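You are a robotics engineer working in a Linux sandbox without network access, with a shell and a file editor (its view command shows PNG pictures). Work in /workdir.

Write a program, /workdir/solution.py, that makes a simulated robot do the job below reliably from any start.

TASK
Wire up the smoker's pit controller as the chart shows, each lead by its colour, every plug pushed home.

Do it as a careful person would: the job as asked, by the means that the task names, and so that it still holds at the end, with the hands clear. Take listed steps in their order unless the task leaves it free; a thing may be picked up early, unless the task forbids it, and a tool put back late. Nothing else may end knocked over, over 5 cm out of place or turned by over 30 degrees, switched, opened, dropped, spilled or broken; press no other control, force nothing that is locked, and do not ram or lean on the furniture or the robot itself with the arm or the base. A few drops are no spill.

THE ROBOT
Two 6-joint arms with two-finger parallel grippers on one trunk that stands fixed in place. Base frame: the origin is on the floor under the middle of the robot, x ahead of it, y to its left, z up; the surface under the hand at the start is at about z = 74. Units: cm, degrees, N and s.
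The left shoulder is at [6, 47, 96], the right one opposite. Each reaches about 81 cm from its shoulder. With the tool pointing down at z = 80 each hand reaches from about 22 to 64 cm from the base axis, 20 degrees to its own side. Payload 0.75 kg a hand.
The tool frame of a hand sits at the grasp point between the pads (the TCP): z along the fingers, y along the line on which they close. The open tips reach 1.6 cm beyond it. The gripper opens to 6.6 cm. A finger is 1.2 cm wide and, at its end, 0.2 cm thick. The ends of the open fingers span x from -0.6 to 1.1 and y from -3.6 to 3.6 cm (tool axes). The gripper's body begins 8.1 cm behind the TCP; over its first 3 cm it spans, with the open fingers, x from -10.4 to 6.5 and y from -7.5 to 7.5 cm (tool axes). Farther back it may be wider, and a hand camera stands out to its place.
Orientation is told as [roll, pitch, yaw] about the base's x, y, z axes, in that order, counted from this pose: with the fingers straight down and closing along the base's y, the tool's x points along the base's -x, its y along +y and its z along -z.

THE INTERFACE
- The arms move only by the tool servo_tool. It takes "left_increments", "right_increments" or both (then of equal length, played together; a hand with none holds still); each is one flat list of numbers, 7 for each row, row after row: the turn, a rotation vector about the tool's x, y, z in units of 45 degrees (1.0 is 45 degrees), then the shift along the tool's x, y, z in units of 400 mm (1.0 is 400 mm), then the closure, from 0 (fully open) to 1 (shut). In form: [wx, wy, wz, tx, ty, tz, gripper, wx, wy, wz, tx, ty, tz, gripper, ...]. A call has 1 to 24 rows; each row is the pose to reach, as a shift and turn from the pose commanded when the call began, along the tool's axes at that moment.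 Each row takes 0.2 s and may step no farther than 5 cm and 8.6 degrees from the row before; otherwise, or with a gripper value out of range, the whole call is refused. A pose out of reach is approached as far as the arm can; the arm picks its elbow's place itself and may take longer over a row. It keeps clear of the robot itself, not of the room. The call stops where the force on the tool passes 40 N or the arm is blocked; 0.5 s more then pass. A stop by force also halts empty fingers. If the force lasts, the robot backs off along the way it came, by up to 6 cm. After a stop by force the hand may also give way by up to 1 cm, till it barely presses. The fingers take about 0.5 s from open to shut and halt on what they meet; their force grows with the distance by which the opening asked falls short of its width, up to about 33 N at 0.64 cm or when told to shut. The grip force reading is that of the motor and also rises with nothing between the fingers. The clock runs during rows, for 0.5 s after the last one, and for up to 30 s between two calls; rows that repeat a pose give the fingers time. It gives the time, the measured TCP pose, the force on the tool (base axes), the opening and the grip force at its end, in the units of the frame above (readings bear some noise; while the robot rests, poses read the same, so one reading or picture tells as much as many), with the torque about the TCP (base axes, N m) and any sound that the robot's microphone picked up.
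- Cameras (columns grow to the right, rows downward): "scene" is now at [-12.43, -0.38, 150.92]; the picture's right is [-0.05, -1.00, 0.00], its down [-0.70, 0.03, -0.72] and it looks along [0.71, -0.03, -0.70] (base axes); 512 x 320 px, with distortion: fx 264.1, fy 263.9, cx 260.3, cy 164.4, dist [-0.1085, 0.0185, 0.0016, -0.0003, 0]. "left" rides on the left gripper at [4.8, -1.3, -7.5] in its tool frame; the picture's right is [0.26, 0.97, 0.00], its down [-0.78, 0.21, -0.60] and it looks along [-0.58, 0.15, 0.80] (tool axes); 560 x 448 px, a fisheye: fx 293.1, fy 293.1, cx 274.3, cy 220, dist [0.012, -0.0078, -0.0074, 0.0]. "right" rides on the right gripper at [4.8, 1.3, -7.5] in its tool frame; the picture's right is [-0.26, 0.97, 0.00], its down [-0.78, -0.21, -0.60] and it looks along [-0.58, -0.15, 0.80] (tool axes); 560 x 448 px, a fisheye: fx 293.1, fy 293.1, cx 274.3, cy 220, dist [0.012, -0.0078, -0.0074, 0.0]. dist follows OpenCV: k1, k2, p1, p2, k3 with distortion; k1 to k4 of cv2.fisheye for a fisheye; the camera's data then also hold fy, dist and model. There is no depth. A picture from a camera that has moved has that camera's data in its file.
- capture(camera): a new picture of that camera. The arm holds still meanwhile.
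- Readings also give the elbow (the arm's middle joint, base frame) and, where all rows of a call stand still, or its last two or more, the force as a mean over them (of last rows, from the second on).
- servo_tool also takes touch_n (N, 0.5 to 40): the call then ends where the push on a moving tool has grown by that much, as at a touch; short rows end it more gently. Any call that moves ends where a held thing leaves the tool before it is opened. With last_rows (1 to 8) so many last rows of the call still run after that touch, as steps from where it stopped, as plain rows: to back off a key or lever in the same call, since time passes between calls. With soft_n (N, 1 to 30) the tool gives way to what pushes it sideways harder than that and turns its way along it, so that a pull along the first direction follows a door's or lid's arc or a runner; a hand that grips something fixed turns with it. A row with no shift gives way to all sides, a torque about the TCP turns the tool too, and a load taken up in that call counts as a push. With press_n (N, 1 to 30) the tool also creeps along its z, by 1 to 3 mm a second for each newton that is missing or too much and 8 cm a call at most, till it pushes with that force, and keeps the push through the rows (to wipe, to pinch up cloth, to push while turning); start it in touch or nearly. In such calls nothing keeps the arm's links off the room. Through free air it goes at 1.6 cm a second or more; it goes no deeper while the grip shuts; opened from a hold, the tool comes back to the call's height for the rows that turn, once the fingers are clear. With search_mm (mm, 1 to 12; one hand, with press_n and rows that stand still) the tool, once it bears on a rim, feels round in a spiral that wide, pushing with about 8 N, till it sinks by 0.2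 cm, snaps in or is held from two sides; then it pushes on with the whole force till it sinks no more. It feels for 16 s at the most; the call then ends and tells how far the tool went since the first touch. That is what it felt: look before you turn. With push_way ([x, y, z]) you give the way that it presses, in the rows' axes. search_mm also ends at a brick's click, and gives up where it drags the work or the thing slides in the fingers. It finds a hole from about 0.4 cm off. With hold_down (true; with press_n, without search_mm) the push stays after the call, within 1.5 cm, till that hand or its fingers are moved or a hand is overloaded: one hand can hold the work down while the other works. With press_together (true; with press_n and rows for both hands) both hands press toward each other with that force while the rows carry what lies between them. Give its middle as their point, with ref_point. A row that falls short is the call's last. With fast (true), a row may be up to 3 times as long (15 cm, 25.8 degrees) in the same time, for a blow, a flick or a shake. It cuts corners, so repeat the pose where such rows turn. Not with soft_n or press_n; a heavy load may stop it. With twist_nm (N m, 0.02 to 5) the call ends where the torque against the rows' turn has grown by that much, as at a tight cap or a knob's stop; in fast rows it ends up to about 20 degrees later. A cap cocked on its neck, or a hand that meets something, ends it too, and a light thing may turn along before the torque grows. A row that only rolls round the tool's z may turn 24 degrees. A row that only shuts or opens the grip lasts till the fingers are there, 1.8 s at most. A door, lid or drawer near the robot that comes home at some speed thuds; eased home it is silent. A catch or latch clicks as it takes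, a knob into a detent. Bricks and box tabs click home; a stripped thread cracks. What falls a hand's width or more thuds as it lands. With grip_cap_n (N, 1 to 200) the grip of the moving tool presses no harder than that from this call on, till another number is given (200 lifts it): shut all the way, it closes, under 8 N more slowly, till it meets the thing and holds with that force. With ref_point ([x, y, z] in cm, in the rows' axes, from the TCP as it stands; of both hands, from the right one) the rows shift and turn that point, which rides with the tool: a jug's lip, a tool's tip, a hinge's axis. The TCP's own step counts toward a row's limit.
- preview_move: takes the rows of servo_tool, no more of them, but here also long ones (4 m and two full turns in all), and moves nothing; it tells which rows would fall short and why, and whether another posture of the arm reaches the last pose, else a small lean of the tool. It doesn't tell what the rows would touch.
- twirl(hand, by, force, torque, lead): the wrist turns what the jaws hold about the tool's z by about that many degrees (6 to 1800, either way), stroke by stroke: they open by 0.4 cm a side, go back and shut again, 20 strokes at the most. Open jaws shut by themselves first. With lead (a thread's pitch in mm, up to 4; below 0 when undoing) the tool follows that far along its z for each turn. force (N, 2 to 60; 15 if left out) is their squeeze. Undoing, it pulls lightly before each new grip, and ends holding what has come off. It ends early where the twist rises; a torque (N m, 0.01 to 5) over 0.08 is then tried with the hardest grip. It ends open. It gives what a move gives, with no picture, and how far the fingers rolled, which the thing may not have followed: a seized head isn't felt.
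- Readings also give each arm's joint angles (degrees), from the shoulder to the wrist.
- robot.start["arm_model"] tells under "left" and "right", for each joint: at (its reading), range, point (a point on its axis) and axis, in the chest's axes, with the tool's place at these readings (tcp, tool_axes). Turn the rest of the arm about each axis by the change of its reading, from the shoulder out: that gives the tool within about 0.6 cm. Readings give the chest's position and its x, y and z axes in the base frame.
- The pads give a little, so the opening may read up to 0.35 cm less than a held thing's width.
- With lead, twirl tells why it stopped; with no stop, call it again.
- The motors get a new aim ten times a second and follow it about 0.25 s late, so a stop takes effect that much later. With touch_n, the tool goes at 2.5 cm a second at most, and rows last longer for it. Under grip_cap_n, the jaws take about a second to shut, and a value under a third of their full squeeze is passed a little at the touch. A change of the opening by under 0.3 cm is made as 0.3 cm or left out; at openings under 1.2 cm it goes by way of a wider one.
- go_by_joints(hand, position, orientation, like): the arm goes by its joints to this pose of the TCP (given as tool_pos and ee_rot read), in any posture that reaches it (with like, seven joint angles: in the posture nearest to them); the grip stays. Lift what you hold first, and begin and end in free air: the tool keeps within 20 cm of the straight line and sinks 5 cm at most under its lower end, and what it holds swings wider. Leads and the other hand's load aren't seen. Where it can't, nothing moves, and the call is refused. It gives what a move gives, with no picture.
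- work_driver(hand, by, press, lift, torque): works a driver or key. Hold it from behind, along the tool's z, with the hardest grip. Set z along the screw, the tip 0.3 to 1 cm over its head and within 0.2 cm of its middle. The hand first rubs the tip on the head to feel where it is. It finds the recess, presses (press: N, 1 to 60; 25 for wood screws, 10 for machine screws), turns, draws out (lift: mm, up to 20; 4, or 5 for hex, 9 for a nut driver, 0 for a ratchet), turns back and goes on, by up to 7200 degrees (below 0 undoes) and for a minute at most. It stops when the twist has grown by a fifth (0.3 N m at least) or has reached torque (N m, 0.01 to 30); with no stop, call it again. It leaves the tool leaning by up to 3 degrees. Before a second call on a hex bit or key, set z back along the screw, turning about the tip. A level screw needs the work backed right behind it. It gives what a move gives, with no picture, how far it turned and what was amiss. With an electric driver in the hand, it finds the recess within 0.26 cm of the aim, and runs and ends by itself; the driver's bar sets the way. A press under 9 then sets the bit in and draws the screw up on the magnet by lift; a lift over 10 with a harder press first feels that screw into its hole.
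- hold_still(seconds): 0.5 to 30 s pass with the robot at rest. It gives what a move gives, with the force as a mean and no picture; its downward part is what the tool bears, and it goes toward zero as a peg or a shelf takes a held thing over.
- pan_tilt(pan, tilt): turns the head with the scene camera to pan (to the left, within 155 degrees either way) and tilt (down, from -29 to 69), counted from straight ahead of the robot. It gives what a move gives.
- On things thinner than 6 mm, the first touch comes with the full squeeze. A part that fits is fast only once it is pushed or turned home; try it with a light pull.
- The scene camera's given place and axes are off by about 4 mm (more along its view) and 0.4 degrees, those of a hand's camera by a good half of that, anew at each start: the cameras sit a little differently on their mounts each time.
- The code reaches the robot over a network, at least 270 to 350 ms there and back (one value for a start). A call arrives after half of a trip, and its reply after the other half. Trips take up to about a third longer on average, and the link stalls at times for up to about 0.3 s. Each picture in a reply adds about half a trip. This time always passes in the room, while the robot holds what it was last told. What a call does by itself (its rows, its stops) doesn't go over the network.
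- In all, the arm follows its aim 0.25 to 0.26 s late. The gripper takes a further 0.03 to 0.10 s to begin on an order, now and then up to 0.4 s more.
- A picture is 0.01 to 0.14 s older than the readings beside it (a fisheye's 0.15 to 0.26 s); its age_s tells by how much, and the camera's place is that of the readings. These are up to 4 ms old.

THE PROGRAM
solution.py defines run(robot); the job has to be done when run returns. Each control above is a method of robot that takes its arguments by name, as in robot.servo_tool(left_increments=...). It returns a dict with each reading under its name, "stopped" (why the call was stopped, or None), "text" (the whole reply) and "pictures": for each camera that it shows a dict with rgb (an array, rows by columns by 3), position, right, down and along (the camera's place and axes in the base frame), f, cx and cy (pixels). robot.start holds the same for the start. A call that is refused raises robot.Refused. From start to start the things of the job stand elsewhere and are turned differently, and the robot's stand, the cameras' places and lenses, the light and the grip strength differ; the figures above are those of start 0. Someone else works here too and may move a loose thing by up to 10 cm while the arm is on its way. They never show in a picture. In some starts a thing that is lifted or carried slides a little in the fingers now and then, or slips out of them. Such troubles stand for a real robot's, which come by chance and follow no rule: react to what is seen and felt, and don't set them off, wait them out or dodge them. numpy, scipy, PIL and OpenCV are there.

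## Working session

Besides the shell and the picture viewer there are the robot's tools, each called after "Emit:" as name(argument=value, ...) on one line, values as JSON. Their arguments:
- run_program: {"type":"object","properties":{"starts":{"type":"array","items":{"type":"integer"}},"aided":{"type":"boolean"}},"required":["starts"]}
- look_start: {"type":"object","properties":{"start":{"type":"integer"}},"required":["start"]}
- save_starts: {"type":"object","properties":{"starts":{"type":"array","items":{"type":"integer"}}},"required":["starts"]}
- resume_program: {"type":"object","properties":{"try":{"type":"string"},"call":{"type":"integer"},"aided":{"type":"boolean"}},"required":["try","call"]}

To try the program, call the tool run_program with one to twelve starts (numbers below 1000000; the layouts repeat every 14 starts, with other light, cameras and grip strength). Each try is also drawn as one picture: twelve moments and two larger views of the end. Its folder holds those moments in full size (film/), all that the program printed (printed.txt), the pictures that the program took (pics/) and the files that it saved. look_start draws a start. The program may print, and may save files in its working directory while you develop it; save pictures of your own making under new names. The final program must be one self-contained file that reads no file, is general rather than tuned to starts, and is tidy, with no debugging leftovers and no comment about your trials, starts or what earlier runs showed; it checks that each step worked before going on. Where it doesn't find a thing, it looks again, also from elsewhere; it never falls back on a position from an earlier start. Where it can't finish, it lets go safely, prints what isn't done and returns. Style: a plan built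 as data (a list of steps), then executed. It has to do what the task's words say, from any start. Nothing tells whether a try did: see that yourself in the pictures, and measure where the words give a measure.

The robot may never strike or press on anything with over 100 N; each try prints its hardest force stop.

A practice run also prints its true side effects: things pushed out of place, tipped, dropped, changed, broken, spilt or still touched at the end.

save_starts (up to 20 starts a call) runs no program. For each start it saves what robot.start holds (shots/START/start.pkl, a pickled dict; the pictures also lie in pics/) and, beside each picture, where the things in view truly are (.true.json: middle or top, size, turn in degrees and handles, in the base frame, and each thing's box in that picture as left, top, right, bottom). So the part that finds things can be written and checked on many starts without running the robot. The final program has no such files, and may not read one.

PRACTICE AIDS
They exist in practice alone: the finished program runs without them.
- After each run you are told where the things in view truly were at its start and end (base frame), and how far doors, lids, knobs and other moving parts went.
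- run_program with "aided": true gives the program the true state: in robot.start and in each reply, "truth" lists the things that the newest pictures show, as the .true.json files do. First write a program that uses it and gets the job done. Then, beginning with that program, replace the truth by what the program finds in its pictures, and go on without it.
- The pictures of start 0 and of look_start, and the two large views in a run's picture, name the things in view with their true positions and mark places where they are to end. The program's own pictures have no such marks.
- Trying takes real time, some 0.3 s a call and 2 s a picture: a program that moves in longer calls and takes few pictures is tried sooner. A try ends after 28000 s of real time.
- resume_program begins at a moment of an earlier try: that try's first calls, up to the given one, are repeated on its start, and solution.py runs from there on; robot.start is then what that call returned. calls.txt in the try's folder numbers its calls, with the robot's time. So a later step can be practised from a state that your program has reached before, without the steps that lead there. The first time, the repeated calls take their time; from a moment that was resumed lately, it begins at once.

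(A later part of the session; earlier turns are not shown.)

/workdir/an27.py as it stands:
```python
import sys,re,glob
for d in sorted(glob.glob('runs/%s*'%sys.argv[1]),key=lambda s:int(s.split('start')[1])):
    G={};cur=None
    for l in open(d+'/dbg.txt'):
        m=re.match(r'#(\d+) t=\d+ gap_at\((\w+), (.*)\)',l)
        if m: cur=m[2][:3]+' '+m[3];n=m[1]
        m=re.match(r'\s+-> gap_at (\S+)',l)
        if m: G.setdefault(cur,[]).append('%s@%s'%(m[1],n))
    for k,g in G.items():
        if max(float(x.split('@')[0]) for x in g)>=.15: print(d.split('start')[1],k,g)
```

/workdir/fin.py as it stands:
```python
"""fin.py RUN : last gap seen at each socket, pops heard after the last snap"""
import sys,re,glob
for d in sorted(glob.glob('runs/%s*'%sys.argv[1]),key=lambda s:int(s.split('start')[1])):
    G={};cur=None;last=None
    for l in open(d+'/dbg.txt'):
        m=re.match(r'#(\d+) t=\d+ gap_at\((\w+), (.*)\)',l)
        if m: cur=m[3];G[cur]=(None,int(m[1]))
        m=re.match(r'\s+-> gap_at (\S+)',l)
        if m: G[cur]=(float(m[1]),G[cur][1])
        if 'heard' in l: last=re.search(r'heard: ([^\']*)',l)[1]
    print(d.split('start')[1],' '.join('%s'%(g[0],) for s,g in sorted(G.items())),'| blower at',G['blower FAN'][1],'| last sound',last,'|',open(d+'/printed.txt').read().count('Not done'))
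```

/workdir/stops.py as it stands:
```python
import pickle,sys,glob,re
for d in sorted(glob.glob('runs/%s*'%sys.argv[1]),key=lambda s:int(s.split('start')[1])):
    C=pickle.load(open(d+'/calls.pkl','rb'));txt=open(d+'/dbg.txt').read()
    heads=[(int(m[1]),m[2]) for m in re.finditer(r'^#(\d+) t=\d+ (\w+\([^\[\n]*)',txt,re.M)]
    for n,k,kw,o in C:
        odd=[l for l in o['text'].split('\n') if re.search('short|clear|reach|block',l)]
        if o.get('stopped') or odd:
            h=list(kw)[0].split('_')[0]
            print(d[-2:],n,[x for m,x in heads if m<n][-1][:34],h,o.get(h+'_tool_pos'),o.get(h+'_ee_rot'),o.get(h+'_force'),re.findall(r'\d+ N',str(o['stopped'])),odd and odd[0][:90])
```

Emit:
run_program(starts=[126,127,128,129,130,131,132,133,134,135,136,137])

```text
start 126: the program ran to its end; ended at 1393 s after 666 calls; force stops 2, the hardest at 40 N; side effects: none; picture: runs/020_start126/film.png
truly, at the start (base frame, cm): yellow lead middle [34.3, 34.9, 74.3]; yellow plug middle [42.6, 45.0, 74.6], turned -62.0 degrees; yellow plug middle [47.4, 36.2, 74.6], turned -62.0 degrees; red lead middle [32.7, 5.7, 74.6]; red plug middle [42.2, 14.4, 74.6], turned -71.0 degrees; red plug middle [45.8, 5.0, 74.6], turned -72.0 degrees; blue lead middle [33.0, 5.4, 74.5]; blue plug middle [45.3, 9.3, 74.6], turned -91.0 degrees; blue plug middle [44.7, -0.7, 74.7], turned -95.0 degrees; green lead middle [30.6, -5.8, 74.3]; green plug middle [43.4, -8.3, 74.6], turned -123.0 degrees; green plug middle [38.0, -16.7, 74.6], turned -123.0 degrees; black lead middle [35.9, -23.4, 74.3]; black plug middle [49.1, -20.7, 74.6], turned -107.0 degrees; black plug middle [46.3, -30.3, 74.6], turned -107.0 degrees
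truly, at the end (base frame, cm): yellow lead middle [41.2, 17.7, 76.2]; yellow plug middle [52.8, 26.7, 78.5], turned -90.0 degrees; yellow plug middle [52.8, 9.2, 78.5], turned -90.0 degrees; red lead middle [41.7, 24.0, 75.7]; red plug middle [52.6, 35.5, 78.5], turned -90.0 degrees; red plug middle [52.6, 13.4, 78.5], turned -90.0 degrees; blue lead middle [42.7, -12.6, 75.9]; blue plug middle [52.8, -3.4, 78.5], turned -90.0 degrees; blue plug middle [52.8, -27.0, 78.5], turned -90.0 degrees; green lead middle [43.3, 16.2, 76.9]; green plug middle [52.8, 22.3, 78.5], turned -89.0 degrees; green plug middle [52.8, 5.0, 78.5], turned 90.0 degrees; black lead middle [41.3, -8.9, 76.1]; black plug middle [52.6, 0.8, 78.5], turned -90.0 degrees; black plug middle [52.6, -14.0, 78.5], turned -90.0 degrees

start 127: the program ran to its end; ended at 1537 s after 735 calls; force stops 4, the hardest at 40 N; side effects: none; picture: runs/020_start127/film.png
truly, at the start (base frame, cm): yellow lead middle [26.7, 27.9, 74.2]; yellow plug middle [38.5, 33.6, 74.6], turned -87.0 degrees; yellow plug middle [39.1, 23.6, 74.6], turned -87.0 degrees; red lead middle [30.5, 8.6, 74.3]; red plug middle [42.6, 13.1, 74.6], turned -93.0 degrees; red plug middle [42.2, 3.1, 74.6], turned -93.0 degrees; blue lead middle [35.2, -10.1, 74.3]; blue plug middle [46.3, -3.2, 74.6], turned -80.0 degrees; blue plug middle [48.0, -13.0, 74.6], turned -80.0 degrees; green lead middle [30.0, -25.5, 74.3]; green plug middle [39.5, -16.5, 74.6], turned -69.0 degrees; green plug middle [43.1, -25.9, 74.6], turned -69.0 degrees; black lead middle [32.8, -39.6, 74.3]; black plug middle [43.8, -32.7, 74.6], turned -81.0 degrees; black plug middle [45.4, -42.6, 74.6], turned -81.0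 degrees
truly, at the end (base frame, cm): yellow lead middle [41.2, 7.4, 76.1]; yellow plug middle [52.8, 16.7, 78.5], turned -89.0 degrees; yellow plug middle [52.8, -0.8, 78.5], turned -90.0 degrees; red lead middle [41.7, 14.4, 76.0]; red plug middle [52.6, 25.5, 78.5], turned -90.0 degrees; red plug middle [52.6, 3.4, 78.5], turned -90.0 degrees; blue lead middle [42.0, -25.5, 75.9]; blue plug middle [52.8, -13.4, 78.5], turned -90.0 degrees; blue plug middle [52.8, -37.0, 78.5], turned -90.0 degrees; green lead middle [41.3, 4.0, 76.0]; green plug middle [52.8, 12.3, 78.5], turned -90.0 degrees; green plug middle [52.8, -5.0, 78.5], turned -91.0 degrees; black lead middle [41.1, -17.2, 77.5]; black plug middle [52.6, -9.2, 78.5], turned 90.0 degrees; black plug middle [52.6, -24.0, 78.5], turned -90.0 degrees
the black plug has slid in the fingers

start 128: the program ran to its end; ended at 1979 s after 975 calls; force stops 1, the hardest at 40 N; side effects: none; picture: runs/020_start128/film.png
truly, at the start (base frame, cm): yellow lead middle [29.9, 23.2, 74.4]; yellow plug middle [37.6, 33.8, 74.6], turned -59.0 degrees; yellow plug middle [42.8, 25.3, 74.6], turned -59.0 degrees; red lead middle [29.5, 15.4, 74.3]; red plug middle [41.7, 19.9, 74.7], turned -94.0 degrees; red plug middle [41.0, 9.8, 74.6], turned -92.0 degrees; blue lead middle [27.4, -5.2, 74.3]; blue plug middle [37.6, 3.0, 74.6], turned -74.0 degrees; blue plug middle [40.4, -6.6, 74.6], turned -74.0 degrees; green lead middle [28.0, -22.4, 74.3]; green plug middle [39.3, -15.7, 74.6], turned -82.0 degrees; green plug middle [40.7, -25.6, 74.6], turned -82.0 degrees; black lead middle [29.7, -42.1, 74.3]; black plug middle [39.6, -33.8, 74.6], turned -73.0 degrees; black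 plug middle [42.6, -43.4, 74.6], turned -73.0 degrees; wiring chart middle [73.3, -9.1, 91.8], turned -87.0 degrees
truly, at the end (base frame, cm): yellow lead middle [38.0, 11.2, 77.4]; yellow plug middle [47.8, 16.7, 78.5], turned -90.0 degrees; yellow plug middle [47.8, -0.8, 78.5], turned -89.0 degrees; red lead middle [39.1, 12.4, 76.6]; red plug middle [47.6, 25.5, 78.5], turned -90.0 degrees; red plug middle [47.6, 3.4, 78.5], turned -90.0 degrees; blue lead middle [37.5, -24.8, 75.5]; blue plug middle [47.8, -13.4, 78.5], turned -90.0 degrees; blue plug middle [47.8, -37.0, 78.5], turned -90.0 degrees; green lead middle [36.3, 3.1, 75.9]; green plug middle [47.8, 12.3, 78.5], turned -89.0 degrees; green plug middle [47.8, -5.0, 78.5], turned -90.0 degrees; black lead middle [39.2, -19.6, 77.5]; black plug middle [47.6, -9.2, 78.5], turned 90.0 degrees; black plug middle [47.4, -24.0, 78.5], turned -91.0 degrees
the black plug has slid in the fingers
the black plug does not snap into blower FAN
no loose blue plug is to be seen

start 129: the program ran to its end; ended at 1966 s after 946 calls; force stops 7, the hardest at 40 N; side effects: none; picture: runs/020_start129/film.png
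truly, at the start (base frame, cm): yellow lead middle [28.6, 25.5, 74.3]; yellow plug middle [37.1, 35.5, 74.6], turned -63.0 degrees; yellow plug middle [41.6, 26.6, 74.6], turned -63.0 degrees; red lead middle [33.1, 6.9, 74.3]; red plug middle [45.0, 11.8, 74.6], turned -91.0 degrees; red plug middle [45.0, 1.8, 74.6], turned -91.0 degrees; blue lead middle [32.8, 0.7, 74.4]; blue plug middle [45.1, 5.4, 74.6], turned -94.0 degrees; blue plug middle [44.6, -4.6, 74.6], turned -88.0 degrees; green lead middle [30.1, -13.5, 74.3]; green plug middle [37.2, -2.4, 74.7], turned -57.0 degrees; green plug middle [42.9, -10.6, 74.6], turned -55.0 degrees; black lead middle [31.5, -36.7, 74.3]; black plug middle [41.2, -28.2, 74.6], turned -72.0 degrees; black plug middle [44.3, -37.7, 74.6], turned -72.0 degrees
truly, at the end (base frame, cm): yellow lead middle [41.7, 15.4, 76.1]; yellow plug middle [52.8, 21.7, 78.5], turned -90.0 degrees; yellow plug middle [52.8, 4.2, 78.5], turned -90.0 degrees; red lead middle [41.8, 18.5, 75.9]; red plug middle [52.6, 30.5, 78.5], turned -90.0 degrees; red plug middle [52.6, 8.4, 78.5], turned -90.0 degrees; blue lead middle [43.4, -20.3, 76.9]; blue plug middle [52.8, -8.4, 78.5], turned -90.0 degrees; blue plug middle [52.8, -32.0, 78.5], turned -90.0 degrees; green lead middle [44.3, 11.4, 76.9]; green plug middle [52.8, 17.3, 78.5], turned 90.0 degrees; green plug middle [52.8, 0.0, 78.5], turned 90.0 degrees; black lead middle [41.1, -11.7, 76.0]; black plug middle [52.6, -4.2, 78.5], turned -90.0 degrees; black plug middle [52.6, -19.0, 78.5], turned -89.0 degrees
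the right arm was stopped: stopped in row 4 (right hand): the force on the tool passed its limit at 40 N (the readings are from after the stop); the commanded pose is now the measured one; trying again
the right arm was stopped: stopped in row 10 (right hand): the force on the tool passed its limit at 40 N (the readings are from after the stop); the commanded pose is now the measured one; trying again
the fingers have no firm hold on the black plug; trying again
the right arm was stopped: stopped in row 6 (right hand): the force on the tool passed its limit at 40 N (the readings are from after the stop); the commanded pose is now the measured one; trying again

start 130: the program ran to its end; ended at 1595 s after 766 calls; force stops 5, the hardest at 40 N; side effects: none; picture: runs/020_start130/film.png
truly, at the start (base frame, cm): yellow lead middle [30.8, 36.9, 74.3]; yellow plug middle [43.9, 37.6, 74.6], turned -110.0 degrees; yellow plug middle [40.5, 28.1, 74.6], turned -110.0 degrees; red lead middle [32.9, 14.3, 74.4]; red plug middle [42.6, 22.7, 74.6], turned -71.0 degrees; red plug middle [45.8, 13.2, 74.6], turned -74.0 degrees; blue lead middle [32.3, 2.7, 74.3]; blue plug middle [45.0, 5.4, 74.7], turned -100.0 degrees; blue plug middle [43.2, -4.4, 74.6], turned -101.0 degrees; green lead middle [37.2, -13.2, 74.3]; green plug middle [49.3, -8.0, 74.6], turned -89.0 degrees; green plug middle [49.4, -18.0, 74.6], turned -89.0 degrees; black lead middle [27.3, -31.5, 74.2]; black plug middle [39.8, -28.4, 74.6], turned -99.0 degrees; black plug middle [38.2, -38.3, 74.6], turned -99.0 degrees
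truly, at the end (base frame, cm): yellow lead middle [41.2, 12.6, 76.1]; yellow plug middle [52.8, 21.7, 78.5], turned -89.0 degrees; yellow plug middle [52.8, 4.2, 78.5], turned -90.0 degrees; red lead middle [41.7, 18.7, 75.8]; red plug middle [52.6, 30.5, 78.5], turned -90.0 degrees; red plug middle [52.6, 8.4, 78.5], turned -90.0 degrees; blue lead middle [42.6, -18.2, 75.8]; blue plug middle [52.8, -8.4, 78.5], turned -90.0 degrees; blue plug middle [52.8, -32.0, 78.5], turned -90.0 degrees; green lead middle [41.4, 9.3, 76.0]; green plug middle [52.8, 17.3, 78.5], turned -90.0 degrees; green plug middle [52.8, 0.0, 78.5], turned -90.0 degrees; black lead middle [41.1, -11.3, 76.1]; black plug middle [52.6, -4.2, 78.5], turned -90.0 degrees; black plug middle [52.6, -19.0, 78.5], turned -91.0 degrees
the fingers missed the green plug; trying again

start 131: the program ran to its end; ended at 1408 s after 702 calls; force stops 5, the hardest at 40 N; side effects: none; picture: runs/020_start131/film.png
truly, at the start (base frame, cm): yellow lead middle [32.7, 35.9, 74.3]; yellow plug middle [44.0, 42.6, 74.6], turned -81.0 degrees; yellow plug middle [45.5, 32.7, 74.6], turned -81.0 degrees; red lead middle [33.1, 18.5, 74.4]; red plug middle [43.2, 27.1, 74.6], turned -70.0 degrees; red plug middle [45.5, 17.6, 74.6], turned -71.0 degrees; blue lead middle [36.0, 5.7, 74.5]; blue plug middle [46.9, 11.7, 74.6], turned -86.0 degrees; blue plug middle [49.1, 2.1, 74.6], turned -84.0 degrees; green lead middle [30.7, -9.5, 74.4]; green plug middle [42.7, -4.1, 74.6], turned -87.0 degrees; green plug middle [43.0, -14.0, 74.6], turned -90.0 degrees; black lead middle [28.4, -21.0, 74.3]; black plug middle [41.3, -22.4, 74.6], turned -120.0 degrees; black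 plug middle [36.3, -31.1, 74.6], turned -120.0 degrees
truly, at the end (base frame, cm): yellow lead middle [41.2, 17.8, 76.2]; yellow plug middle [52.8, 26.7, 78.5], turned -90.0 degrees; yellow plug middle [52.8, 9.2, 78.5], turned -90.0 degrees; red lead middle [43.1, 21.7, 76.3]; red plug middle [52.6, 35.5, 78.5], turned 90.0 degrees; red plug middle [52.6, 13.4, 78.5], turned -89.0 degrees; blue lead middle [42.6, -12.7, 76.1]; blue plug middle [52.8, -3.4, 78.5], turned -90.0 degrees; blue plug middle [52.8, -27.0, 78.5], turned -90.0 degrees; green lead middle [43.5, 15.1, 77.3]; green plug middle [52.8, 22.3, 78.5], turned -89.0 degrees; green plug middle [52.8, 5.0, 78.5], turned 90.0 degrees; black lead middle [42.0, -9.5, 76.2]; black plug middle [52.6, 0.8, 78.5], turned -90.0 degrees; black plug middle [52.6, -14.0, 78.5], turned 152.0 degrees
the fingers have no firm hold on the blue plug; trying again

start 132: the program ran to its end; ended at 1621 s after 796 calls; force stops 7, the hardest at 40 N; side effects: none; picture: runs/020_start132/film.png
truly, at the start (base frame, cm): yellow lead middle [28.8, 36.1, 74.3]; yellow plug middle [42.5, 36.3, 74.6], turned -101.0 degrees; yellow plug middle [38.1, 28.7, 74.6], turned -104.0 degrees; red lead middle [32.5, 19.6, 74.3]; red plug middle [45.6, 18.7, 74.6], turned -110.0 degrees; red plug middle [40.8, 10.1, 74.6], turned -117.0 degrees; blue lead middle [34.0, -7.2, 74.3]; blue plug middle [44.2, 1.0, 74.6], turned -74.0 degrees; blue plug middle [47.0, -8.7, 74.6], turned -74.0 degrees; green lead middle [27.1, -17.6, 74.3]; green plug middle [34.0, -6.4, 74.7], turned -54.0 degrees; green plug middle [39.8, -14.5, 74.6], turned -54.0 degrees; black lead middle [36.8, -42.7, 74.3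]; black plug middle [47.6, -35.6, 74.6], turned -80.0 degrees; black plug middle [49.4, -45.5, 74.6], turned -80.0 degrees
truly, at the end (base frame, cm): yellow lead middle [41.3, 8.8, 75.9]; yellow plug middle [52.8, 16.7, 78.5], turned -90.0 degrees; yellow plug middle [52.8, -0.8, 78.5], turned -90.0 degrees; red lead middle [41.7, 14.6, 76.0]; red plug middle [52.6, 25.5, 78.5], turned -90.0 degrees; red plug middle [52.6, 3.4, 78.5], turned -90.0 degrees; blue lead middle [42.3, -25.7, 75.6]; blue plug middle [52.8, -13.4, 78.5], turned -90.0 degrees; blue plug middle [52.8, -37.0, 78.5], turned -90.0 degrees; green lead middle [44.3, 3.2, 77.0]; green plug middle [52.8, -5.0, 78.5], turned -70.0 degrees; green plug middle [52.8, 12.3, 78.5], turned -90.0 degrees; black lead middle [41.1, -16.4, 76.0]; black plug middle [52.6, -9.2, 78.4], turned -90.0 degrees; black plug middle [52.6, -24.0, 78.5], turned -90.0 degrees
no loose green plug is to be seen
no loose green plug is to be seen

start 133: the program ran to its end; ended at 1558 s after 765 calls; force stops 4, the hardest at 40 N; side effects: none; picture: runs/020_start133/film.png
truly, at the start (base frame, cm): yellow lead middle [34.3, 34.4, 74.3]; yellow plug middle [44.6, 42.6, 74.6], turned -74.0 degrees; yellow plug middle [47.3, 32.9, 74.6], turned -74.0 degrees; red lead middle [25.3, 11.2, 74.2]; red plug middle [38.2, 10.0, 74.6], turned -117.0 degrees; red plug middle [33.4, 1.0, 74.7], turned -123.0 degrees; blue lead middle [29.2, -1.6, 74.4]; blue plug middle [41.0, 5.0, 74.6], turned -79.0 degrees; blue plug middle [41.5, -5.1, 74.6], turned -86.0 degrees; green lead middle [25.3, -12.4, 74.2]; green plug middle [37.6, -9.0, 74.7], turned -102.0 degrees; green plug middle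 [36.9, -19.5, 74.6], turned -101.0 degrees; black lead middle [28.7, -26.3, 74.3]; black plug middle [41.7, -26.2, 74.6], turned -115.0 degrees; black plug middle [37.7, -35.3, 74.6], turned -114.0 degrees
truly, at the end (base frame, cm): yellow lead middle [41.2, 12.7, 76.1]; yellow plug middle [52.8, 21.7, 78.5], turned -89.0 degrees; yellow plug middle [52.8, 4.2, 78.5], turned -90.0 degrees; red lead middle [41.8, 19.2, 75.7]; red plug middle [52.6, 30.5, 78.5], turned -90.0 degrees; red plug middle [52.6, 8.4, 78.5], turned -90.0 degrees; blue lead middle [42.5, -18.6, 75.7]; blue plug middle [52.8, -8.4, 78.5], turned -90.0 degrees; blue plug middle [52.8, -32.0, 78.5], turned -90.0 degrees; green lead middle [42.2, 7.5, 76.0]; green plug middle [52.8, 17.3, 78.5], turned 99.0 degrees; green plug middle [52.8, 0.0, 78.5], turned -89.0 degrees; black lead middle [41.1, -11.2, 76.1]; black plug middle [52.6, -4.2, 78.5], turned -90.0 degrees; black plug middle [52.6, -19.0, 78.5], turned -90.0 degrees
the fingers missed the black plug; trying again

start 134: the program ran to its end; ended at 1843 s after 901 calls; force stops 6, the hardest at 40 N; side effects: none; picture: runs/020_start134/film.png
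truly, at the start (base frame, cm): yellow lead middle [35.4, 38.4, 74.3]; yellow plug middle [48.5, 37.1, 74.6], turned -118.0 degrees; yellow plug middle [43.8, 28.3, 74.6], turned -118.0 degrees; red lead middle [34.8, 15.4, 74.3]; red plug middle [47.5, 18.3, 74.6], turned -96.0 degrees; red plug middle [45.6, 9.1, 74.7], turned -98.0 degrees; blue lead middle [33.2, 4.2, 74.4]; blue plug middle [45.7, 1.1, 74.6], turned -126.0 degrees; blue plug middle [40.1, -7.2, 74.6], turned -126.0 degrees; green lead middle [32.5, -18.2, 74.3]; green plug middle [45.7, -17.8, 74.6], turned -111.0 degrees; green plug middle [42.1, -27.1, 74.6], turned -111.0 degrees; black lead middle [26.7, -35.2, 74.2]; black plug middle [39.1, -31.4, 74.6], turned -96.0 degrees; black plug middle [38.0, -41.4, 74.6], turned -96.0 degrees
truly, at the end (base frame, cm): yellow lead middle [44.6, 10.8, 77.9]; yellow plug middle [52.8, 16.7, 78.5], turned 91.0 degrees; yellow plug middle [52.7, -0.8, 78.5], turned -90.0 degrees; red lead middle [43.4, 12.3, 76.0]; red plug middle [52.6, 25.5, 78.5], turned 90.0 degrees; red plug middle [52.6, 3.4, 78.5], turned -90.0 degrees; blue lead middle [42.3, -23.3, 76.7]; blue plug middle [52.8, -13.4, 78.5], turned -90.0 degrees; blue plug middle [52.8, -37.0, 78.5], turned -90.0 degrees; green lead middle [41.7, 1.8, 76.7]; green plug middle [52.8, 12.3, 78.5], turned 81.0 degrees; green plug middle [52.8, -5.0, 78.5], turned -90.0 degrees; black lead middle [42.0, -19.0, 77.5]; black plug middle [52.6, -9.2, 78.5], turned 90.0 degrees; black plug middle [52.6, -24.0, 78.5], turned -90.0 degrees
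the blue plug sticks in controller DAMPER
no loose yellow plug is to be seen
the black plug has slid in the fingers
no loose yellow plug is to be seen

start 135: the program ran to its end; ended at 1574 s after 749 calls; force stops 6, the hardest at 40 N; side effects: none; picture: runs/020_start135/film.png
truly, at the start (base frame, cm): yellow lead middle [32.3, 37.3, 74.3]; yellow plug middle [45.3, 39.0, 74.6], turned -105.0 degrees; yellow plug middle [42.7, 29.4, 74.6], turned -105.0 degrees; red lead middle [31.4, 6.0, 74.5]; red plug middle [43.0, 11.6, 74.6], turned -94.0 degrees; red plug middle [43.4, 1.4, 74.6], turned -84.0 degrees; blue lead middle [31.0, 5.4, 74.3]; blue plug middle [44.0, 5.6, 74.6], turned -106.0 degrees; blue plug middle [40.4, -4.1, 74.7], turned -116.0 degrees; green lead middle [28.7, -20.9, 74.4]; green plug middle [38.8, -11.7, 74.6], turned -69.0 degrees; green plug middle [41.4, -21.7, 74.7], turned -68.0 degrees; black lead middle [36.2, -30.4, 74.3]; black plug middle [48.5, -26.5, 74.6], turned -96.0 degrees; black plug middle [47.6, -36.5, 74.6], turned -96.0 degrees
truly, at the end (base frame, cm): yellow lead middle [41.2, 12.5, 76.1]; yellow plug middle [52.8, 21.7, 78.5], turned -90.0 degrees; yellow plug middle [52.8, 4.2, 78.5], turned -90.0 degrees; red lead middle [41.8, 19.3, 75.8]; red plug middle [52.6, 30.5, 78.5], turned -90.0 degrees; red plug middle [52.6, 8.4, 78.5], turned -90.0 degrees; blue lead middle [42.1, -20.2, 75.8]; blue plug middle [52.8, -8.4, 78.5], turned -90.0 degrees; blue plug middle [52.8, -32.0, 78.5], turned -90.0 degrees; green lead middle [41.3, 8.8, 75.9]; green plug middle [52.8, 17.3, 78.5], turned -90.0 degrees; green plug middle [52.8, 0.0, 78.5], turned -90.0 degrees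; black lead middle [41.1, -11.3, 76.0]; black plug middle [52.6, -4.2, 78.5], turned -90.0 degrees; black plug middle [52.6, -19.0, 78.5], turned -90.0 degrees
the fingers have no firm hold on the black plug; trying again

start 136: the program ran to its end; ended at 1847 s after 879 calls; force stops 9, the hardest at 40 N; side effects: none; picture: runs/020_start136/film.png
truly, at the start (base frame, cm): yellow lead middle [25.3, 12.9, 74.2]; yellow plug middle [33.9, 22.8, 74.6], turned -63.0 degrees; yellow plug middle [38.4, 13.9, 74.6], turned -63.0 degrees; red lead middle [36.0, 9.6, 74.3]; red plug middle [46.9, 15.0, 74.6], turned -79.0 degrees; red plug middle [48.7, 5.1, 74.6], turned -79.0 degrees; blue lead middle [36.4, -4.2, 74.3]; blue plug middle [48.2, 1.5, 74.6], turned -87.0 degrees; blue plug middle [48.8, -8.5, 74.6], turned -87.0 degrees; green lead middle [35.3, -19.6, 74.3]; green plug middle [47.3, -13.4, 74.6], turned -90.0 degrees; green plug middle [47.4, -23.4, 74.6], turned -90.0 degrees; black lead middle [28.9, -31.9, 74.3]; black plug middle [39.0, -23.8, 74.6], turned -74.0 degrees; black plug middle [41.7, -33.4, 74.6], turned -74.0 degrees
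truly, at the end (base frame, cm): yellow lead middle [45.2, 11.3, 77.9]; yellow plug middle [52.8, 16.7, 78.5], turned -95.0 degrees; yellow plug middle [52.8, -0.8, 78.5], turned 51.0 degrees; red lead middle [42.2, 15.8, 76.8]; red plug middle [52.6, 25.5, 78.5], turned -90.0 degrees; red plug middle [52.6, 3.4, 78.4], turned -90.0 degrees; blue lead middle [41.9, -25.0, 75.8]; blue plug middle [52.8, -13.4, 78.5], turned -90.0 degrees; blue plug middle [52.8, -37.0, 78.5], turned -90.0 degrees; green lead middle [43.1, 8.0, 77.5]; green plug middle [52.8, 12.3, 78.5], turned -90.0 degrees; green plug middle [52.8, -5.0, 78.5], turned -90.0 degrees; black lead middle [41.9, -19.4, 76.4]; black plug middle [52.6, -9.2, 78.5], turned -90.0 degrees; black plug middle [52.6, -24.0, 78.5], turned -90.0 degrees
the left arm was stopped: stopped in row 3 (left hand): the force on the tool passed its limit at 40 N (the readings are from after the stop); the commanded pose is now the measured one; trying again
the fingers missed the yellow plug; trying again
the left arm was stopped: stopped in row 3 (left hand): the force on the tool passed its limit at 40 N (the readings are from after the stop); the commanded pose is now the measured one; trying again
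the fingers missed the black plug; trying again

start 137: the program ran to its end; ended at 1375 s after 703 calls; force stops 4, the hardest at 40 N; side effects: none; picture: runs/020_start137/film.png
truly, at the start (base frame, cm): yellow lead middle [26.2, 24.2, 74.2]; yellow plug middle [34.0, 34.7, 74.6], turned -59.0 degrees; yellow plug middle [39.2, 26.1, 74.6], turned -59.0 degrees; red lead middle [34.8, 11.8, 74.4]; red plug middle [46.4, 18.1, 74.6], turned -86.0 degrees; red plug middle [46.8, 8.4, 74.7], turned -84.0 degrees; blue lead middle [35.0, 3.1, 74.3]; blue plug middle [48.2, 3.2, 74.6], turned -110.0 degrees; blue plug middle [44.3, -5.9, 74.6], turned -112.0 degrees; green lead middle [25.5, -13.9, 74.2]; green plug middle [37.4, -8.3, 74.6], turned -87.0 degrees; green plug middle [37.9, -18.3, 74.6], turned -87.0 degrees; black lead middle [25.6, -33.9, 74.2]; black plug middle [37.0, -27.9, 74.6], turned -85.0 degrees; black plug middle [37.9, -37.9, 74.6], turned -85.0 degrees
truly, at the end (base frame, cm): yellow lead middle [41.8, 15.2, 76.3]; yellow plug middle [52.9, 21.7, 78.5], turned -90.0 degrees; yellow plug middle [52.8, 4.2, 78.5], turned -90.0 degrees; red lead middle [41.8, 18.6, 75.9]; red plug middle [52.6, 30.5, 78.5], turned -90.0 degrees; red plug middle [52.6, 8.4, 78.5], turned -89.0 degrees; blue lead middle [42.0, -20.2, 75.9]; blue plug middle [52.8, -8.4, 78.5], turned -90.0 degrees; blue plug middle [52.8, -32.0, 78.5], turned -90.0 degrees; green lead middle [41.3, 7.9, 76.0]; green plug middle [52.8, 17.3, 78.5], turned -89.0 degrees; green plug middle [52.9, 0.0, 78.5], turned -90.0 degrees; black lead middle [41.1, -11.3, 76.1]; black plug middle [52.6, -4.2, 78.5], turned -90.0 degrees; black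 plug middle [52.6, -19.0, 78.5], turned -90.0 degrees
```

```bash
cd /workdir; python3 sm.py 020; python3 fin.py 020; python3 an27.py 020
```

```text
126 PART#37:lhplhpwwi+i+ bluC#122:lhpi+ redC#167:lhpi+ greD#207:lhp^wi+ greC#252:lhp^i+ yelC#297:lhp^i+ yelD#337:lhp^i+ blaC#380:lhp^i+ blaD#419:lhp^i+ PT PT PT PT PT PT PT PT PT PT ||
127 bluD#39:lhpi+ bluC#78:lhpi+ redD#120:lhpi+ redC#159:lhpi+ greD#199:lhpdhpwi+ greC#259:lhpdhpi+ yelC#325:lhpi+ yelD#363:lhp^i+ blaC#405:lhp^i~!dlhpi+ blaD#478:lhpi+ PT PT PT PT PT PT PT PT PT PT ||
128 bluD#39:lhpi+ bluC#77:lhpi+ redC#118:lhpi+ redD#156:lhpi+ greD#195:lhp^dhpwi+ greC#261:lhp^dhpi+ yelC#334:lhp^i+ yelD#384:lhpi+ blaC#426:lhp^i~!dlhpi+ blaD#503:lhp^(POP)i+ PT PT PT PT PT PT PT PT PT || blaD#749:T-(POP)dlhpi+ PT bluD#834:l! LAY_OUT#853:T(POP)i+ bluD#888:lhpi+ PT
129 bluD#40:lhpi+ bluC#81:lhhpi+ redD#136:lhpi+ redC#180:lhpi+ greD#220:lhp^!(thud)(POP)lhp^!(thud)lhp^dhpwi+ greC#344:lhp^i+ yelC#389:lhp^i+ yelD#429:lhp^i+ blaC#471:lhp^i+ blaD#513:lhplhpd(POP)!lhpdhp^i+ PT PT PT PT PT PT PT PT || bluC#796:lhp^i+ PT bluD#859:lhpi+ PT
130 bluD#40:lhpi+ bluC#81:lhpi+ redD#138:lhpwi+ redC#194:lhpi+ greD#236:lhp^dhp!lhpdhpwi+ greC#356:lhpi+ yelC#401:lhpi+ yelD#440:lhp^i+ blaC#483:lhpi+ blaD#520:lhpi+ PT PT PT PT PT PT PT PT PT PT ||
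131 bluD#40:lhpi+ bluC#79:lhplhpdhpi+ redD#163:lhpwi+ redC#202:lhpi+ greD#243:lhp^wi+ greC#290:lhp^i+ yelC#337:lhpi+ yelD#376:lhpi+ blaC#417:lhp^i+ blaD#457:lhp^i+ PT PT PT PT PT PT PT PT PT PT ||
132 bluD#39:lhpi+ bluC#85:lhpi+ redC#126:lhpi+ redD#164:lhpi+ greD#203:lhpdhpwi+ greC#267:l! yelC#283:lhpi+ yelD#325:lhp^i+ blaC#369:lhp^i+ blaD#421:lhpi+ PT PT PT PT PT PT PT PT PT || greC#642:l! LAY_OUT#658:T(POP)i+ greC#693:lhp^dhpi+ PT
133 bluD#39:lhpi+ bluC#81:lhpi+ redD#125:lhpwi+ redC#171:lhpi+ greD#213:lhp^dhpdhpwi+ greC#302:lhp^i+ yelC#346:lhpi+ yelD#384:lhp^i+ blaC#427:lhp!lhpdhpi+ blaD#523:lhpi+ PT PT PT PT PT PT PT PT PT PT ||
134 bluD#40:lhpi+ bluC#81:lhpi-=!T+ redD#145:lhhhpdhpwi+ redC#220:lhpi+ greD#263:lhp^dhpwi+ greC#327:lhp^dhpi+ yelC#392:lhpdhpi+ yelD#464:l! blaC#480:lhpi~!dlhp^i+ blaD#549:lhp^i+ PT PT PT PT PT PT PT PT PT || yelD#773:l! LAY_OUT#789:T(POP)i+ yelD#822:lhpi+ PT
135 PART#37:lhplhpwwi+i+ bluC#122:lhpi+ redC#167:lhpi+ greD#207:lhpdhpwi+ greC#271:lhp^dhp^i+ yelC#340:lhpi+ yelD#379:lhp^i+ blaC#422:lhp^i+ blaD#463:lhplhpdhp^i+ PT PT PT PT PT PT PT PT PT PT ||
136 bluD#39:lhpi+ bluC#83:lhpi+ redD#124:lhpi+ redC#161:lhpi+ greD#200:lhp^dhpwi+ greC#267:lhp^d!(thud)lhpdhpi+ yelC#370:lhp!lhp^d!(thud)lhp^dhpi+ yelD#484:lhpdhpi+ blaC#547:lhpi+ blaD#597:lhp!lhp^dhpi+ PT PT PT PT PT PT PT PT PT PT ||
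137 bluD#40:lhpi+ bluC#82:lhpi+ redD#126:lhpi+ redC#162:lhpi+ greD#202:lhhpdhpwi+ greC#274:lhpdhp^i+ yelC#339:lhp^i+ yelD#378:lhp^i+ blaC#422:lhpi+ blaD#459:lhp^i+ PT PT PT PT PT PT PT PT PT PT ||
126 0.03 -0.11 -0.04 -0.15 -0.02 -0.0 0.02 -0.06 -0.02 -0.03 | blower at 661 | last sound snap | 0
127 -0.0 -0.08 -0.02 -0.07 0.02 0.05 0.05 -0.06 -0.01 0.01 | blower at 730 | last sound snap | 0
128 0.0 0.11 -0.05 -0.06 -0.01 0.02 0.01 0.0 0.01 0.04 | blower at 970 | last sound snap | 0
129 0.01 -0.05 0.0 -0.08 0.05 0.09 0.07 -0.01 0.01 0.07 | blower at 941 | last sound snap | 0
130 0.01 -0.3 -0.04 -0.18 0.09 0.07 0.04 -0.06 -0.03 0.01 | blower at 761 | last sound snap | 0
131 0.04 -0.09 -0.03 0.04 0.05 0.08 0.08 -0.09 0.01 0.03 | blower at 697 | last sound snap | 0
132 -0.01 -0.1 0.0 -0.02 -0.02 0.11 0.02 -0.04 -0.01 0.04 | blower at 791 | last sound snap | 0
133 0.03 -0.1 -0.0 -0.08 0.07 0.05 0.04 -0.03 0.03 0.01 | blower at 760 | last sound snap | 0
134 0.04 -0.09 -0.02 -0.2 0.01 0.21 0.12 0.04 -0.0 -0.02 | blower at 896 | last sound snap | 0
135 0.0 -0.05 -0.03 -0.07 0.12 0.06 0.01 -0.01 -0.0 0.02 | blower at 744 | last sound snap | 0
136 -0.02 -0.09 -0.02 -0.12 0.04 0.02 0.12 -0.03 -0.01 -0.0 | blower at 874 | last sound snap | 0
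137 -0.0 -0.15 -0.03 -0.26 0.08 0.01 0.03 -0.09 -0.02 0.01 | blower at 698 | last sound snap | 0
126 red battery OUT ['0.15@164', '0.11@461', '0.03@478', '0.03@643']
128 red battery OUT ['0.01@190', '0.18@549', '-0.02@566', '0.01@721', '0.00@952']
128 bla blower FAN ['-0.13@547', '-0.13@695', '-0.00@711', '0.92@739', '0.98@749', '0.12@814', '0.15@816', '0.06@832', '0.11@970']
129 yel hub PIT ['0.14@466', '0.15@627', '0.07@643', '0.08@769', '0.07@926']
131 red battery OUT ['0.15@200', '0.13@497', '0.05@514', '0.04@679']
132 yel controller PIT ['0.18@323', '0.11@531', '0.08@547', '0.04@631', '0.11@782']
133 gre controller MEAT ['0.14@342', '0.16@651', '0.11@667', '0.07@753']
134 blu damper MOTOR ['0.03@79', '0.26@735', '-0.01@751', '0.00@771', '0.04@898']
134 blu controller DAMPER ['0.07@127', '-0.03@141', '0.24@699', '-0.02@715', '-0.03@767', '-0.02@894']
134 yel controller PIT ['0.08@462', '0.06@644', '0.06@661', '0.10@760', '0.07@789', '0.21@887']
135 yel controller PIT ['0.17@377', '0.15@617', '0.06@633', '0.06@735']
136 red controller POWER ['0.07@195', '0.40@729', '0.12@745', '0.12@863']
137 red battery OUT ['0.24@160', '0.19@498', '-0.00@515', '-0.00@680']
```

```bash
cd /workdir && python3 stops.py 020 | cut -c1-170; cat tr.sh full.sh
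```

```text
26 529 take_hold(red, controller POWER, 0 left [52.7, 13.4, 79.96] [1.5, -18.5, -1.5] [4.2, -5.5, 5.2] ['40 N'] []
26 565 take_hold(green, controller MEAT,  left [52.47, 4.94, 79.9] [1.9, -30.6, -2.2] [-7.5, 9.8, 0.2] ['40 N'] []
27 562 take_hold(yellow, hub PIT, 0.12) left [52.36, 17.74, 79.91] [-1.5, -27.9, 2.5] [-3.8, 1.4, 3.5] ['40 N'] []
27 597 take_hold(red, controller POWER, 0 left [52.27, 4.25, 79.81] [-0.5, -26.8, -0.1] [-10.6, 11.2, -0.7] ['40 N'] []
27 615 take_hold(yellow, controller PIT,  left [52.33, 0.28, 79.49] [0.1, -38.5, 0.5] [1.5, -3.7, 3.0] ['40 N'] []
27 634 take_hold(green, controller MEAT,  right [52.56, -5.36, 79.92] [-2.6, -24.8, 0.6] [-3.0, -5.0, 0.1] ['40 N'] []
28 635 take_hold(yellow, controller PIT,  left [46.84, -1.08, 79.98] [0.8, -34.3, -1.1] [-0.3, -1.3, 2.6] ['40 N'] []
29 253 lift(right:green:hub MEAT,  right [45.54, -12.35, 84.44] [-98.6, -85.3, -167.1] [-4.4, -0.6, -1.8] ['40 N'] []
29 275 lift(right:green:hub MEAT,  right [44.65, -10.5, 84.04] [21.1, -40.5, 81.1] [-3.3, -1.4, -0.9] ['40 N'] []
29 547 lay_down(right:black:blower FAN,  right [45.55, -31.17, 86.49] [-3.0, -26.2, -55.3] [2.8, 2.3, 4.6] ['40 N'] []
29 658 take_hold(green, hub MEAT, 0.02) left [52.83, 17.78, 79.91] [-3.7, -11.9, 2.5] [2.2, -0.7, 6.1] ['40 N'] []
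29 676 take_hold(red, controller POWER, 0 left [52.32, 9.3, 79.59] [-3.1, -26.0, 3.3] [-1.0, -1.1, 3.4] ['40 N'] []
29 693 take_hold(yellow, controller PIT,  left [52.24, 5.02, 79.57] [-2.1, -26.8, 2.4] [-3.9, 5.2, 1.5] ['40 N'] []
29 755 take_hold(black, blower FAN, -0.09 right [52.58, -19.52, 79.83] [-2.3, -28.3, -0.1] [-2.8, -1.6, 3.6] ['40 N'] []
30 394 snap_in(left:green:controller MEAT left [52.66, -0.0, 80.1] [-1.6, -34.2, 3.7] [-6.6, 6.7, 3.0] ['40 N'] []
30 642 take_hold(yellow, controller PIT,  left [52.67, 4.23, 80.06] [0.5, -22.6, 3.9] [-8.5, 11.4, -3.8] ['40 N'] []
30 643 take_hold(yellow, controller PIT,  left [52.68, 4.22, 80.07] [0.4, -22.4, 4.0] [-13.7, 17.0, -3.7] ['40 N'] []
30 661 take_hold(green, controller MEAT,  left [52.22, -0.09, 80.12] [-2.2, -35.0, 5.6] [-6.5, 6.6, 3.0] ['40 N'] []
30 682 take_hold(black, controller FAN, - right [51.96, -3.54, 80.22] [0.5, -29.9, 1.1] [-2.9, -3.1, 1.5] ['40 N'] []
31 583 take_hold(yellow, controller PIT,  left [51.94, 9.53, 79.89] [-5.9, -27.4, 6.9] [-4.7, 4.1, 1.4] ['40 N'] []
31 600 take_hold(green, controller MEAT,  left [51.85, 5.21, 79.89] [-4.7, -27.3, 6.0] [-6.0, 5.8, -0.5] ['40 N'] []
31 620 take_hold(black, controller FAN, - right [52.34, -0.25, 79.6] [-1.5, -39.2, 0.4] [-5.5, -6.4, 3.1] ['40 N'] []
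31 637 take_hold(blue, controller DAMPER, right [52.58, -4.27, 79.82] [-0.9, -27.0, 0.7] [-9.6, -11.4, -0.3] ['40 N'] []
31 655 take_hold(black, blower FAN, -0.07 right [52.76, -14.69, 79.91] [0.0, -15.3, 0.4] [-1.6, -0.4, 4.5] ['40 N'] []
32 319 snap_in(left:yellow:controller PIT left [51.65, -0.76, 80.21] [-5.2, -35.0, 5.7] [2.2, -1.3, 0.4] ['40 N'] []
32 508 take_hold(green, hub MEAT, -0.01) left [52.5, 12.28, 80.27] [-2.6, -13.4, 5.2] [6.9, -6.0, 5.0] ['40 N'] []
32 526 take_hold(red, controller POWER, 0 left [51.84, 3.41, 80.25] [-3.0, -29.0, 5.1] [-3.5, 4.2, -0.6] ['40 N'] []
32 544 take_hold(yellow, controller PIT,  left [51.57, -0.86, 80.13] [-3.4, -36.9, 5.6] [-1.2, -0.5, 1.9] ['40 N'] []
32 563 take_hold(black, controller FAN, 0 right [52.64, -8.79, 79.97] [-4.6, -19.7, 5.0] [-3.5, -4.1, 2.3] ['40 N'] []
32 617 take_hold(blue, damper MOTOR, 0.10 right [52.33, -36.02, 79.99] [-4.3, -25.8, 7.7] [-7.8, -1.0, 5.3] ['40 N'] []
32 767 take_hold(green, controller MEAT,  right [52.43, -4.41, 80.25] [-5.5, -28.8, 6.1] [-11.5, -13.4, -1.4] ['40 N'] []
33 627 take_hold(red, controller POWER, 0 left [52.32, 7.67, 80.15] [-1.2, -18.6, 2.2] [4.0, -5.5, 3.4] ['40 N'] []
33 645 take_hold(yellow, controller PIT,  left [51.8, 3.29, 80.42] [-2.7, -30.5, 2.8] [-6.6, 8.6, 0.2] ['40 N'] []
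33 664 take_hold(green, controller MEAT,  left [51.27, -1.07, 80.26] [-4.3, -42.8, 4.1] [4.7, -9.9, 1.3] ['40 N'] []
33 682 take_hold(black, controller FAN, - right [52.36, -4.13, 80.09] [-2.7, -29.8, 3.8] [-8.7, -12.0, -1.3] ['40 N'] []
34 123 snap_in(right:blue:controller DAMP right [52.8, -13.75, 80.16] [0.7, -27.2, 0.5] [-1.5, -1.1, 2.0] ['40 N'] []
34 621 take_hold(green, hub MEAT, -0.01) left [52.83, 12.5, 79.83] [1.3, -13.7, -2.1] [6.5, -6.5, 5.1] ['40 N'] []
34 639 take_hold(red, controller POWER, 0 left [52.28, 3.56, 79.86] [3.4, -34.0, -3.2] [-7.5, 9.5, 1.1] ['40 N'] []
34 658 take_hold(yellow, controller PIT,  right [52.06, -1.09, 79.92] [0.7, -36.8, -0.6] [-1.6, -1.5, 3.3] ['40 N'] []
34 676 take_hold(green, controller MEAT,  right [52.42, -5.23, 80.1] [-0.4, -24.3, 1.1] [-8.5, -10.2, -0.8] ['40 N'] []
34 712 take_hold(blue, controller DAMPER, right [52.42, -13.73, 80.02] [0.6, -29.4, -0.2] [-6.1, -4.5, 2.9] ['40 N'] []
35 265 snap_in(left:green:hub MEAT) left [52.27, 16.94, 79.89] [0.5, -17.6, -0.7] [-1.3, 1.3, 3.6] ['40 N'] []
35 594 take_hold(green, hub MEAT, -0.00) left [52.64, 16.88, 80.11] [0.7, -18.5, 0.4] [-2.3, 0.9, 3.8] ['40 N'] []
35 610 take_hold(red, controller POWER, 0 left [52.48, 8.01, 80.13] [1.0, -19.2, 0.0] [-9.5, 8.8, -1.4] ['40 N'] []
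35 630 take_hold(yellow, controller PIT,  left [52.09, 3.65, 80.4] [0.2, -32.0, -0.2] [-8.6, 10.5, -0.5] ['40 N'] []
35 647 take_hold(green, controller MEAT,  left [51.64, -0.75, 80.47] [-0.4, -43.4, 0.7] [3.7, -7.8, 1.5] ['40 N'] []
35 666 take_hold(black, controller FAN, 0 right [52.02, -3.08, 80.56] [-5.4, -33.6, 8.8] [-1.7, 0.4, 4.0] ['40 N'] []
36 262 snap_in(left:green:hub MEAT) left [52.83, 12.1, 79.96] [0.2, -14.5, -2.8] [10.1, -9.1, 5.1] ['40 N'] []
36 290 lay_down(left:green:controller MEA left [44.58, 11.96, 89.11] [-59.5, -77.3, -65.0] [-5.7, 0.1, -2.6] ['40 N'] []
36 407 lay_down(left:yellow:controller PI left [43.35, 14.24, 90.83] [42.0, -78.2, -1.9] [0.6, 1.7, -2.9] ['40 N'] []
36 478 snap_in(right:yellow:controller PI right [51.65, -0.78, 80.02] [1.6, -27.3, -0.2] [0.5, 1.0, 2.6] ['40 N'] []
36 479 snap_in(right:yellow:controller PI right [52.17, -0.84, 80.26] [2.2, -27.5, -0.6] [1.7, 1.7, 0.1] ['40 N'] []
36 760 take_hold(yellow, controller PIT,  right [52.29, -0.74, 80.08] [0.0, -30.2, 0.2] [-0.4, 1.1, 3.1] ['40 N'] []
36 778 take_hold(green, controller MEAT,  right [52.16, -4.89, 80.09] [-0.4, -29.8, 0.3] [-6.8, -7.5, -0.4] ['40 N'] []
36 796 take_hold(black, controller FAN, - right [52.68, -9.11, 79.97] [-0.4, -18.3, -0.3] [2.9, 1.7, 3.1] ['40 N'] []
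36 815 take_hold(blue, controller DAMPER, right [52.41, -13.3, 80.06] [0.3, -25.4, 0.2] [-4.4, -4.6, 2.8] ['40 N'] []
37 565 take_hold(red, controller POWER, 0 left [51.92, 7.26, 80.38] [0.5, -27.5, -3.3] [-3.2, 3.1, 1.8] ['40 N'] []
37 584 take_hold(yellow, controller PIT,  left [51.63, 3.01, 80.29] [-0.1, -31.9, -3.5] [6.2, -9.5, 4.3] ['40 N'] []
37 600 take_hold(green, controller MEAT,  left [50.86, -1.4, 80.11] [0.0, -43.7, -3.3] [4.8, -11.9, 3.2] ['40 N'] []
37 639 take_hold(blue, controller DAMPER, right [51.67, -7.24, 80.29] [4.8, -31.0, -4.9] [-2.5, -3.5, 1.4] ['40 N'] []
#!/bin/bash
# tr.sh RUN from to : top-level trace
grep -E "^#|!!|heard|->  ?(locate|gap_at|push_home|choose)|measured|fingers 0.0|STOP" runs/$1/dbg.txt | grep -v -E "survey\(|let_go\(|withdraw|draw_free|push_home\(" | awk -v a=$2 -v b=$3 '{ if (match($0,/#[0-9]+/)) n=substr($0,RSTART+1,RLENGTH-1)+0; if (n>=a && n<=b) print }' | sed -E 's/controller //; s/ +/ /g; s/F \[.*q /q /; s/\[0\. 0\. /[/g; s/\[ ?-?0\. -?0\. /[/g; s/ -3\.85//g' | cut -c1-${W:-130}
#!/bin/bash
awk -v a=$2 -v b=$3 '{ if (match($0,/#[0-9]+/)) n=substr($0,RSTART+1,RLENGTH-1)+0; if (n>=a && n<=b) print }' runs/$1/dbg.txt | sed -E 's/controller //; s/ +/ /g; s/\[ /[/g; s/ T \[[^]]*\]//; s/ trim .*//' | cut -c1-${W:-170}
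```

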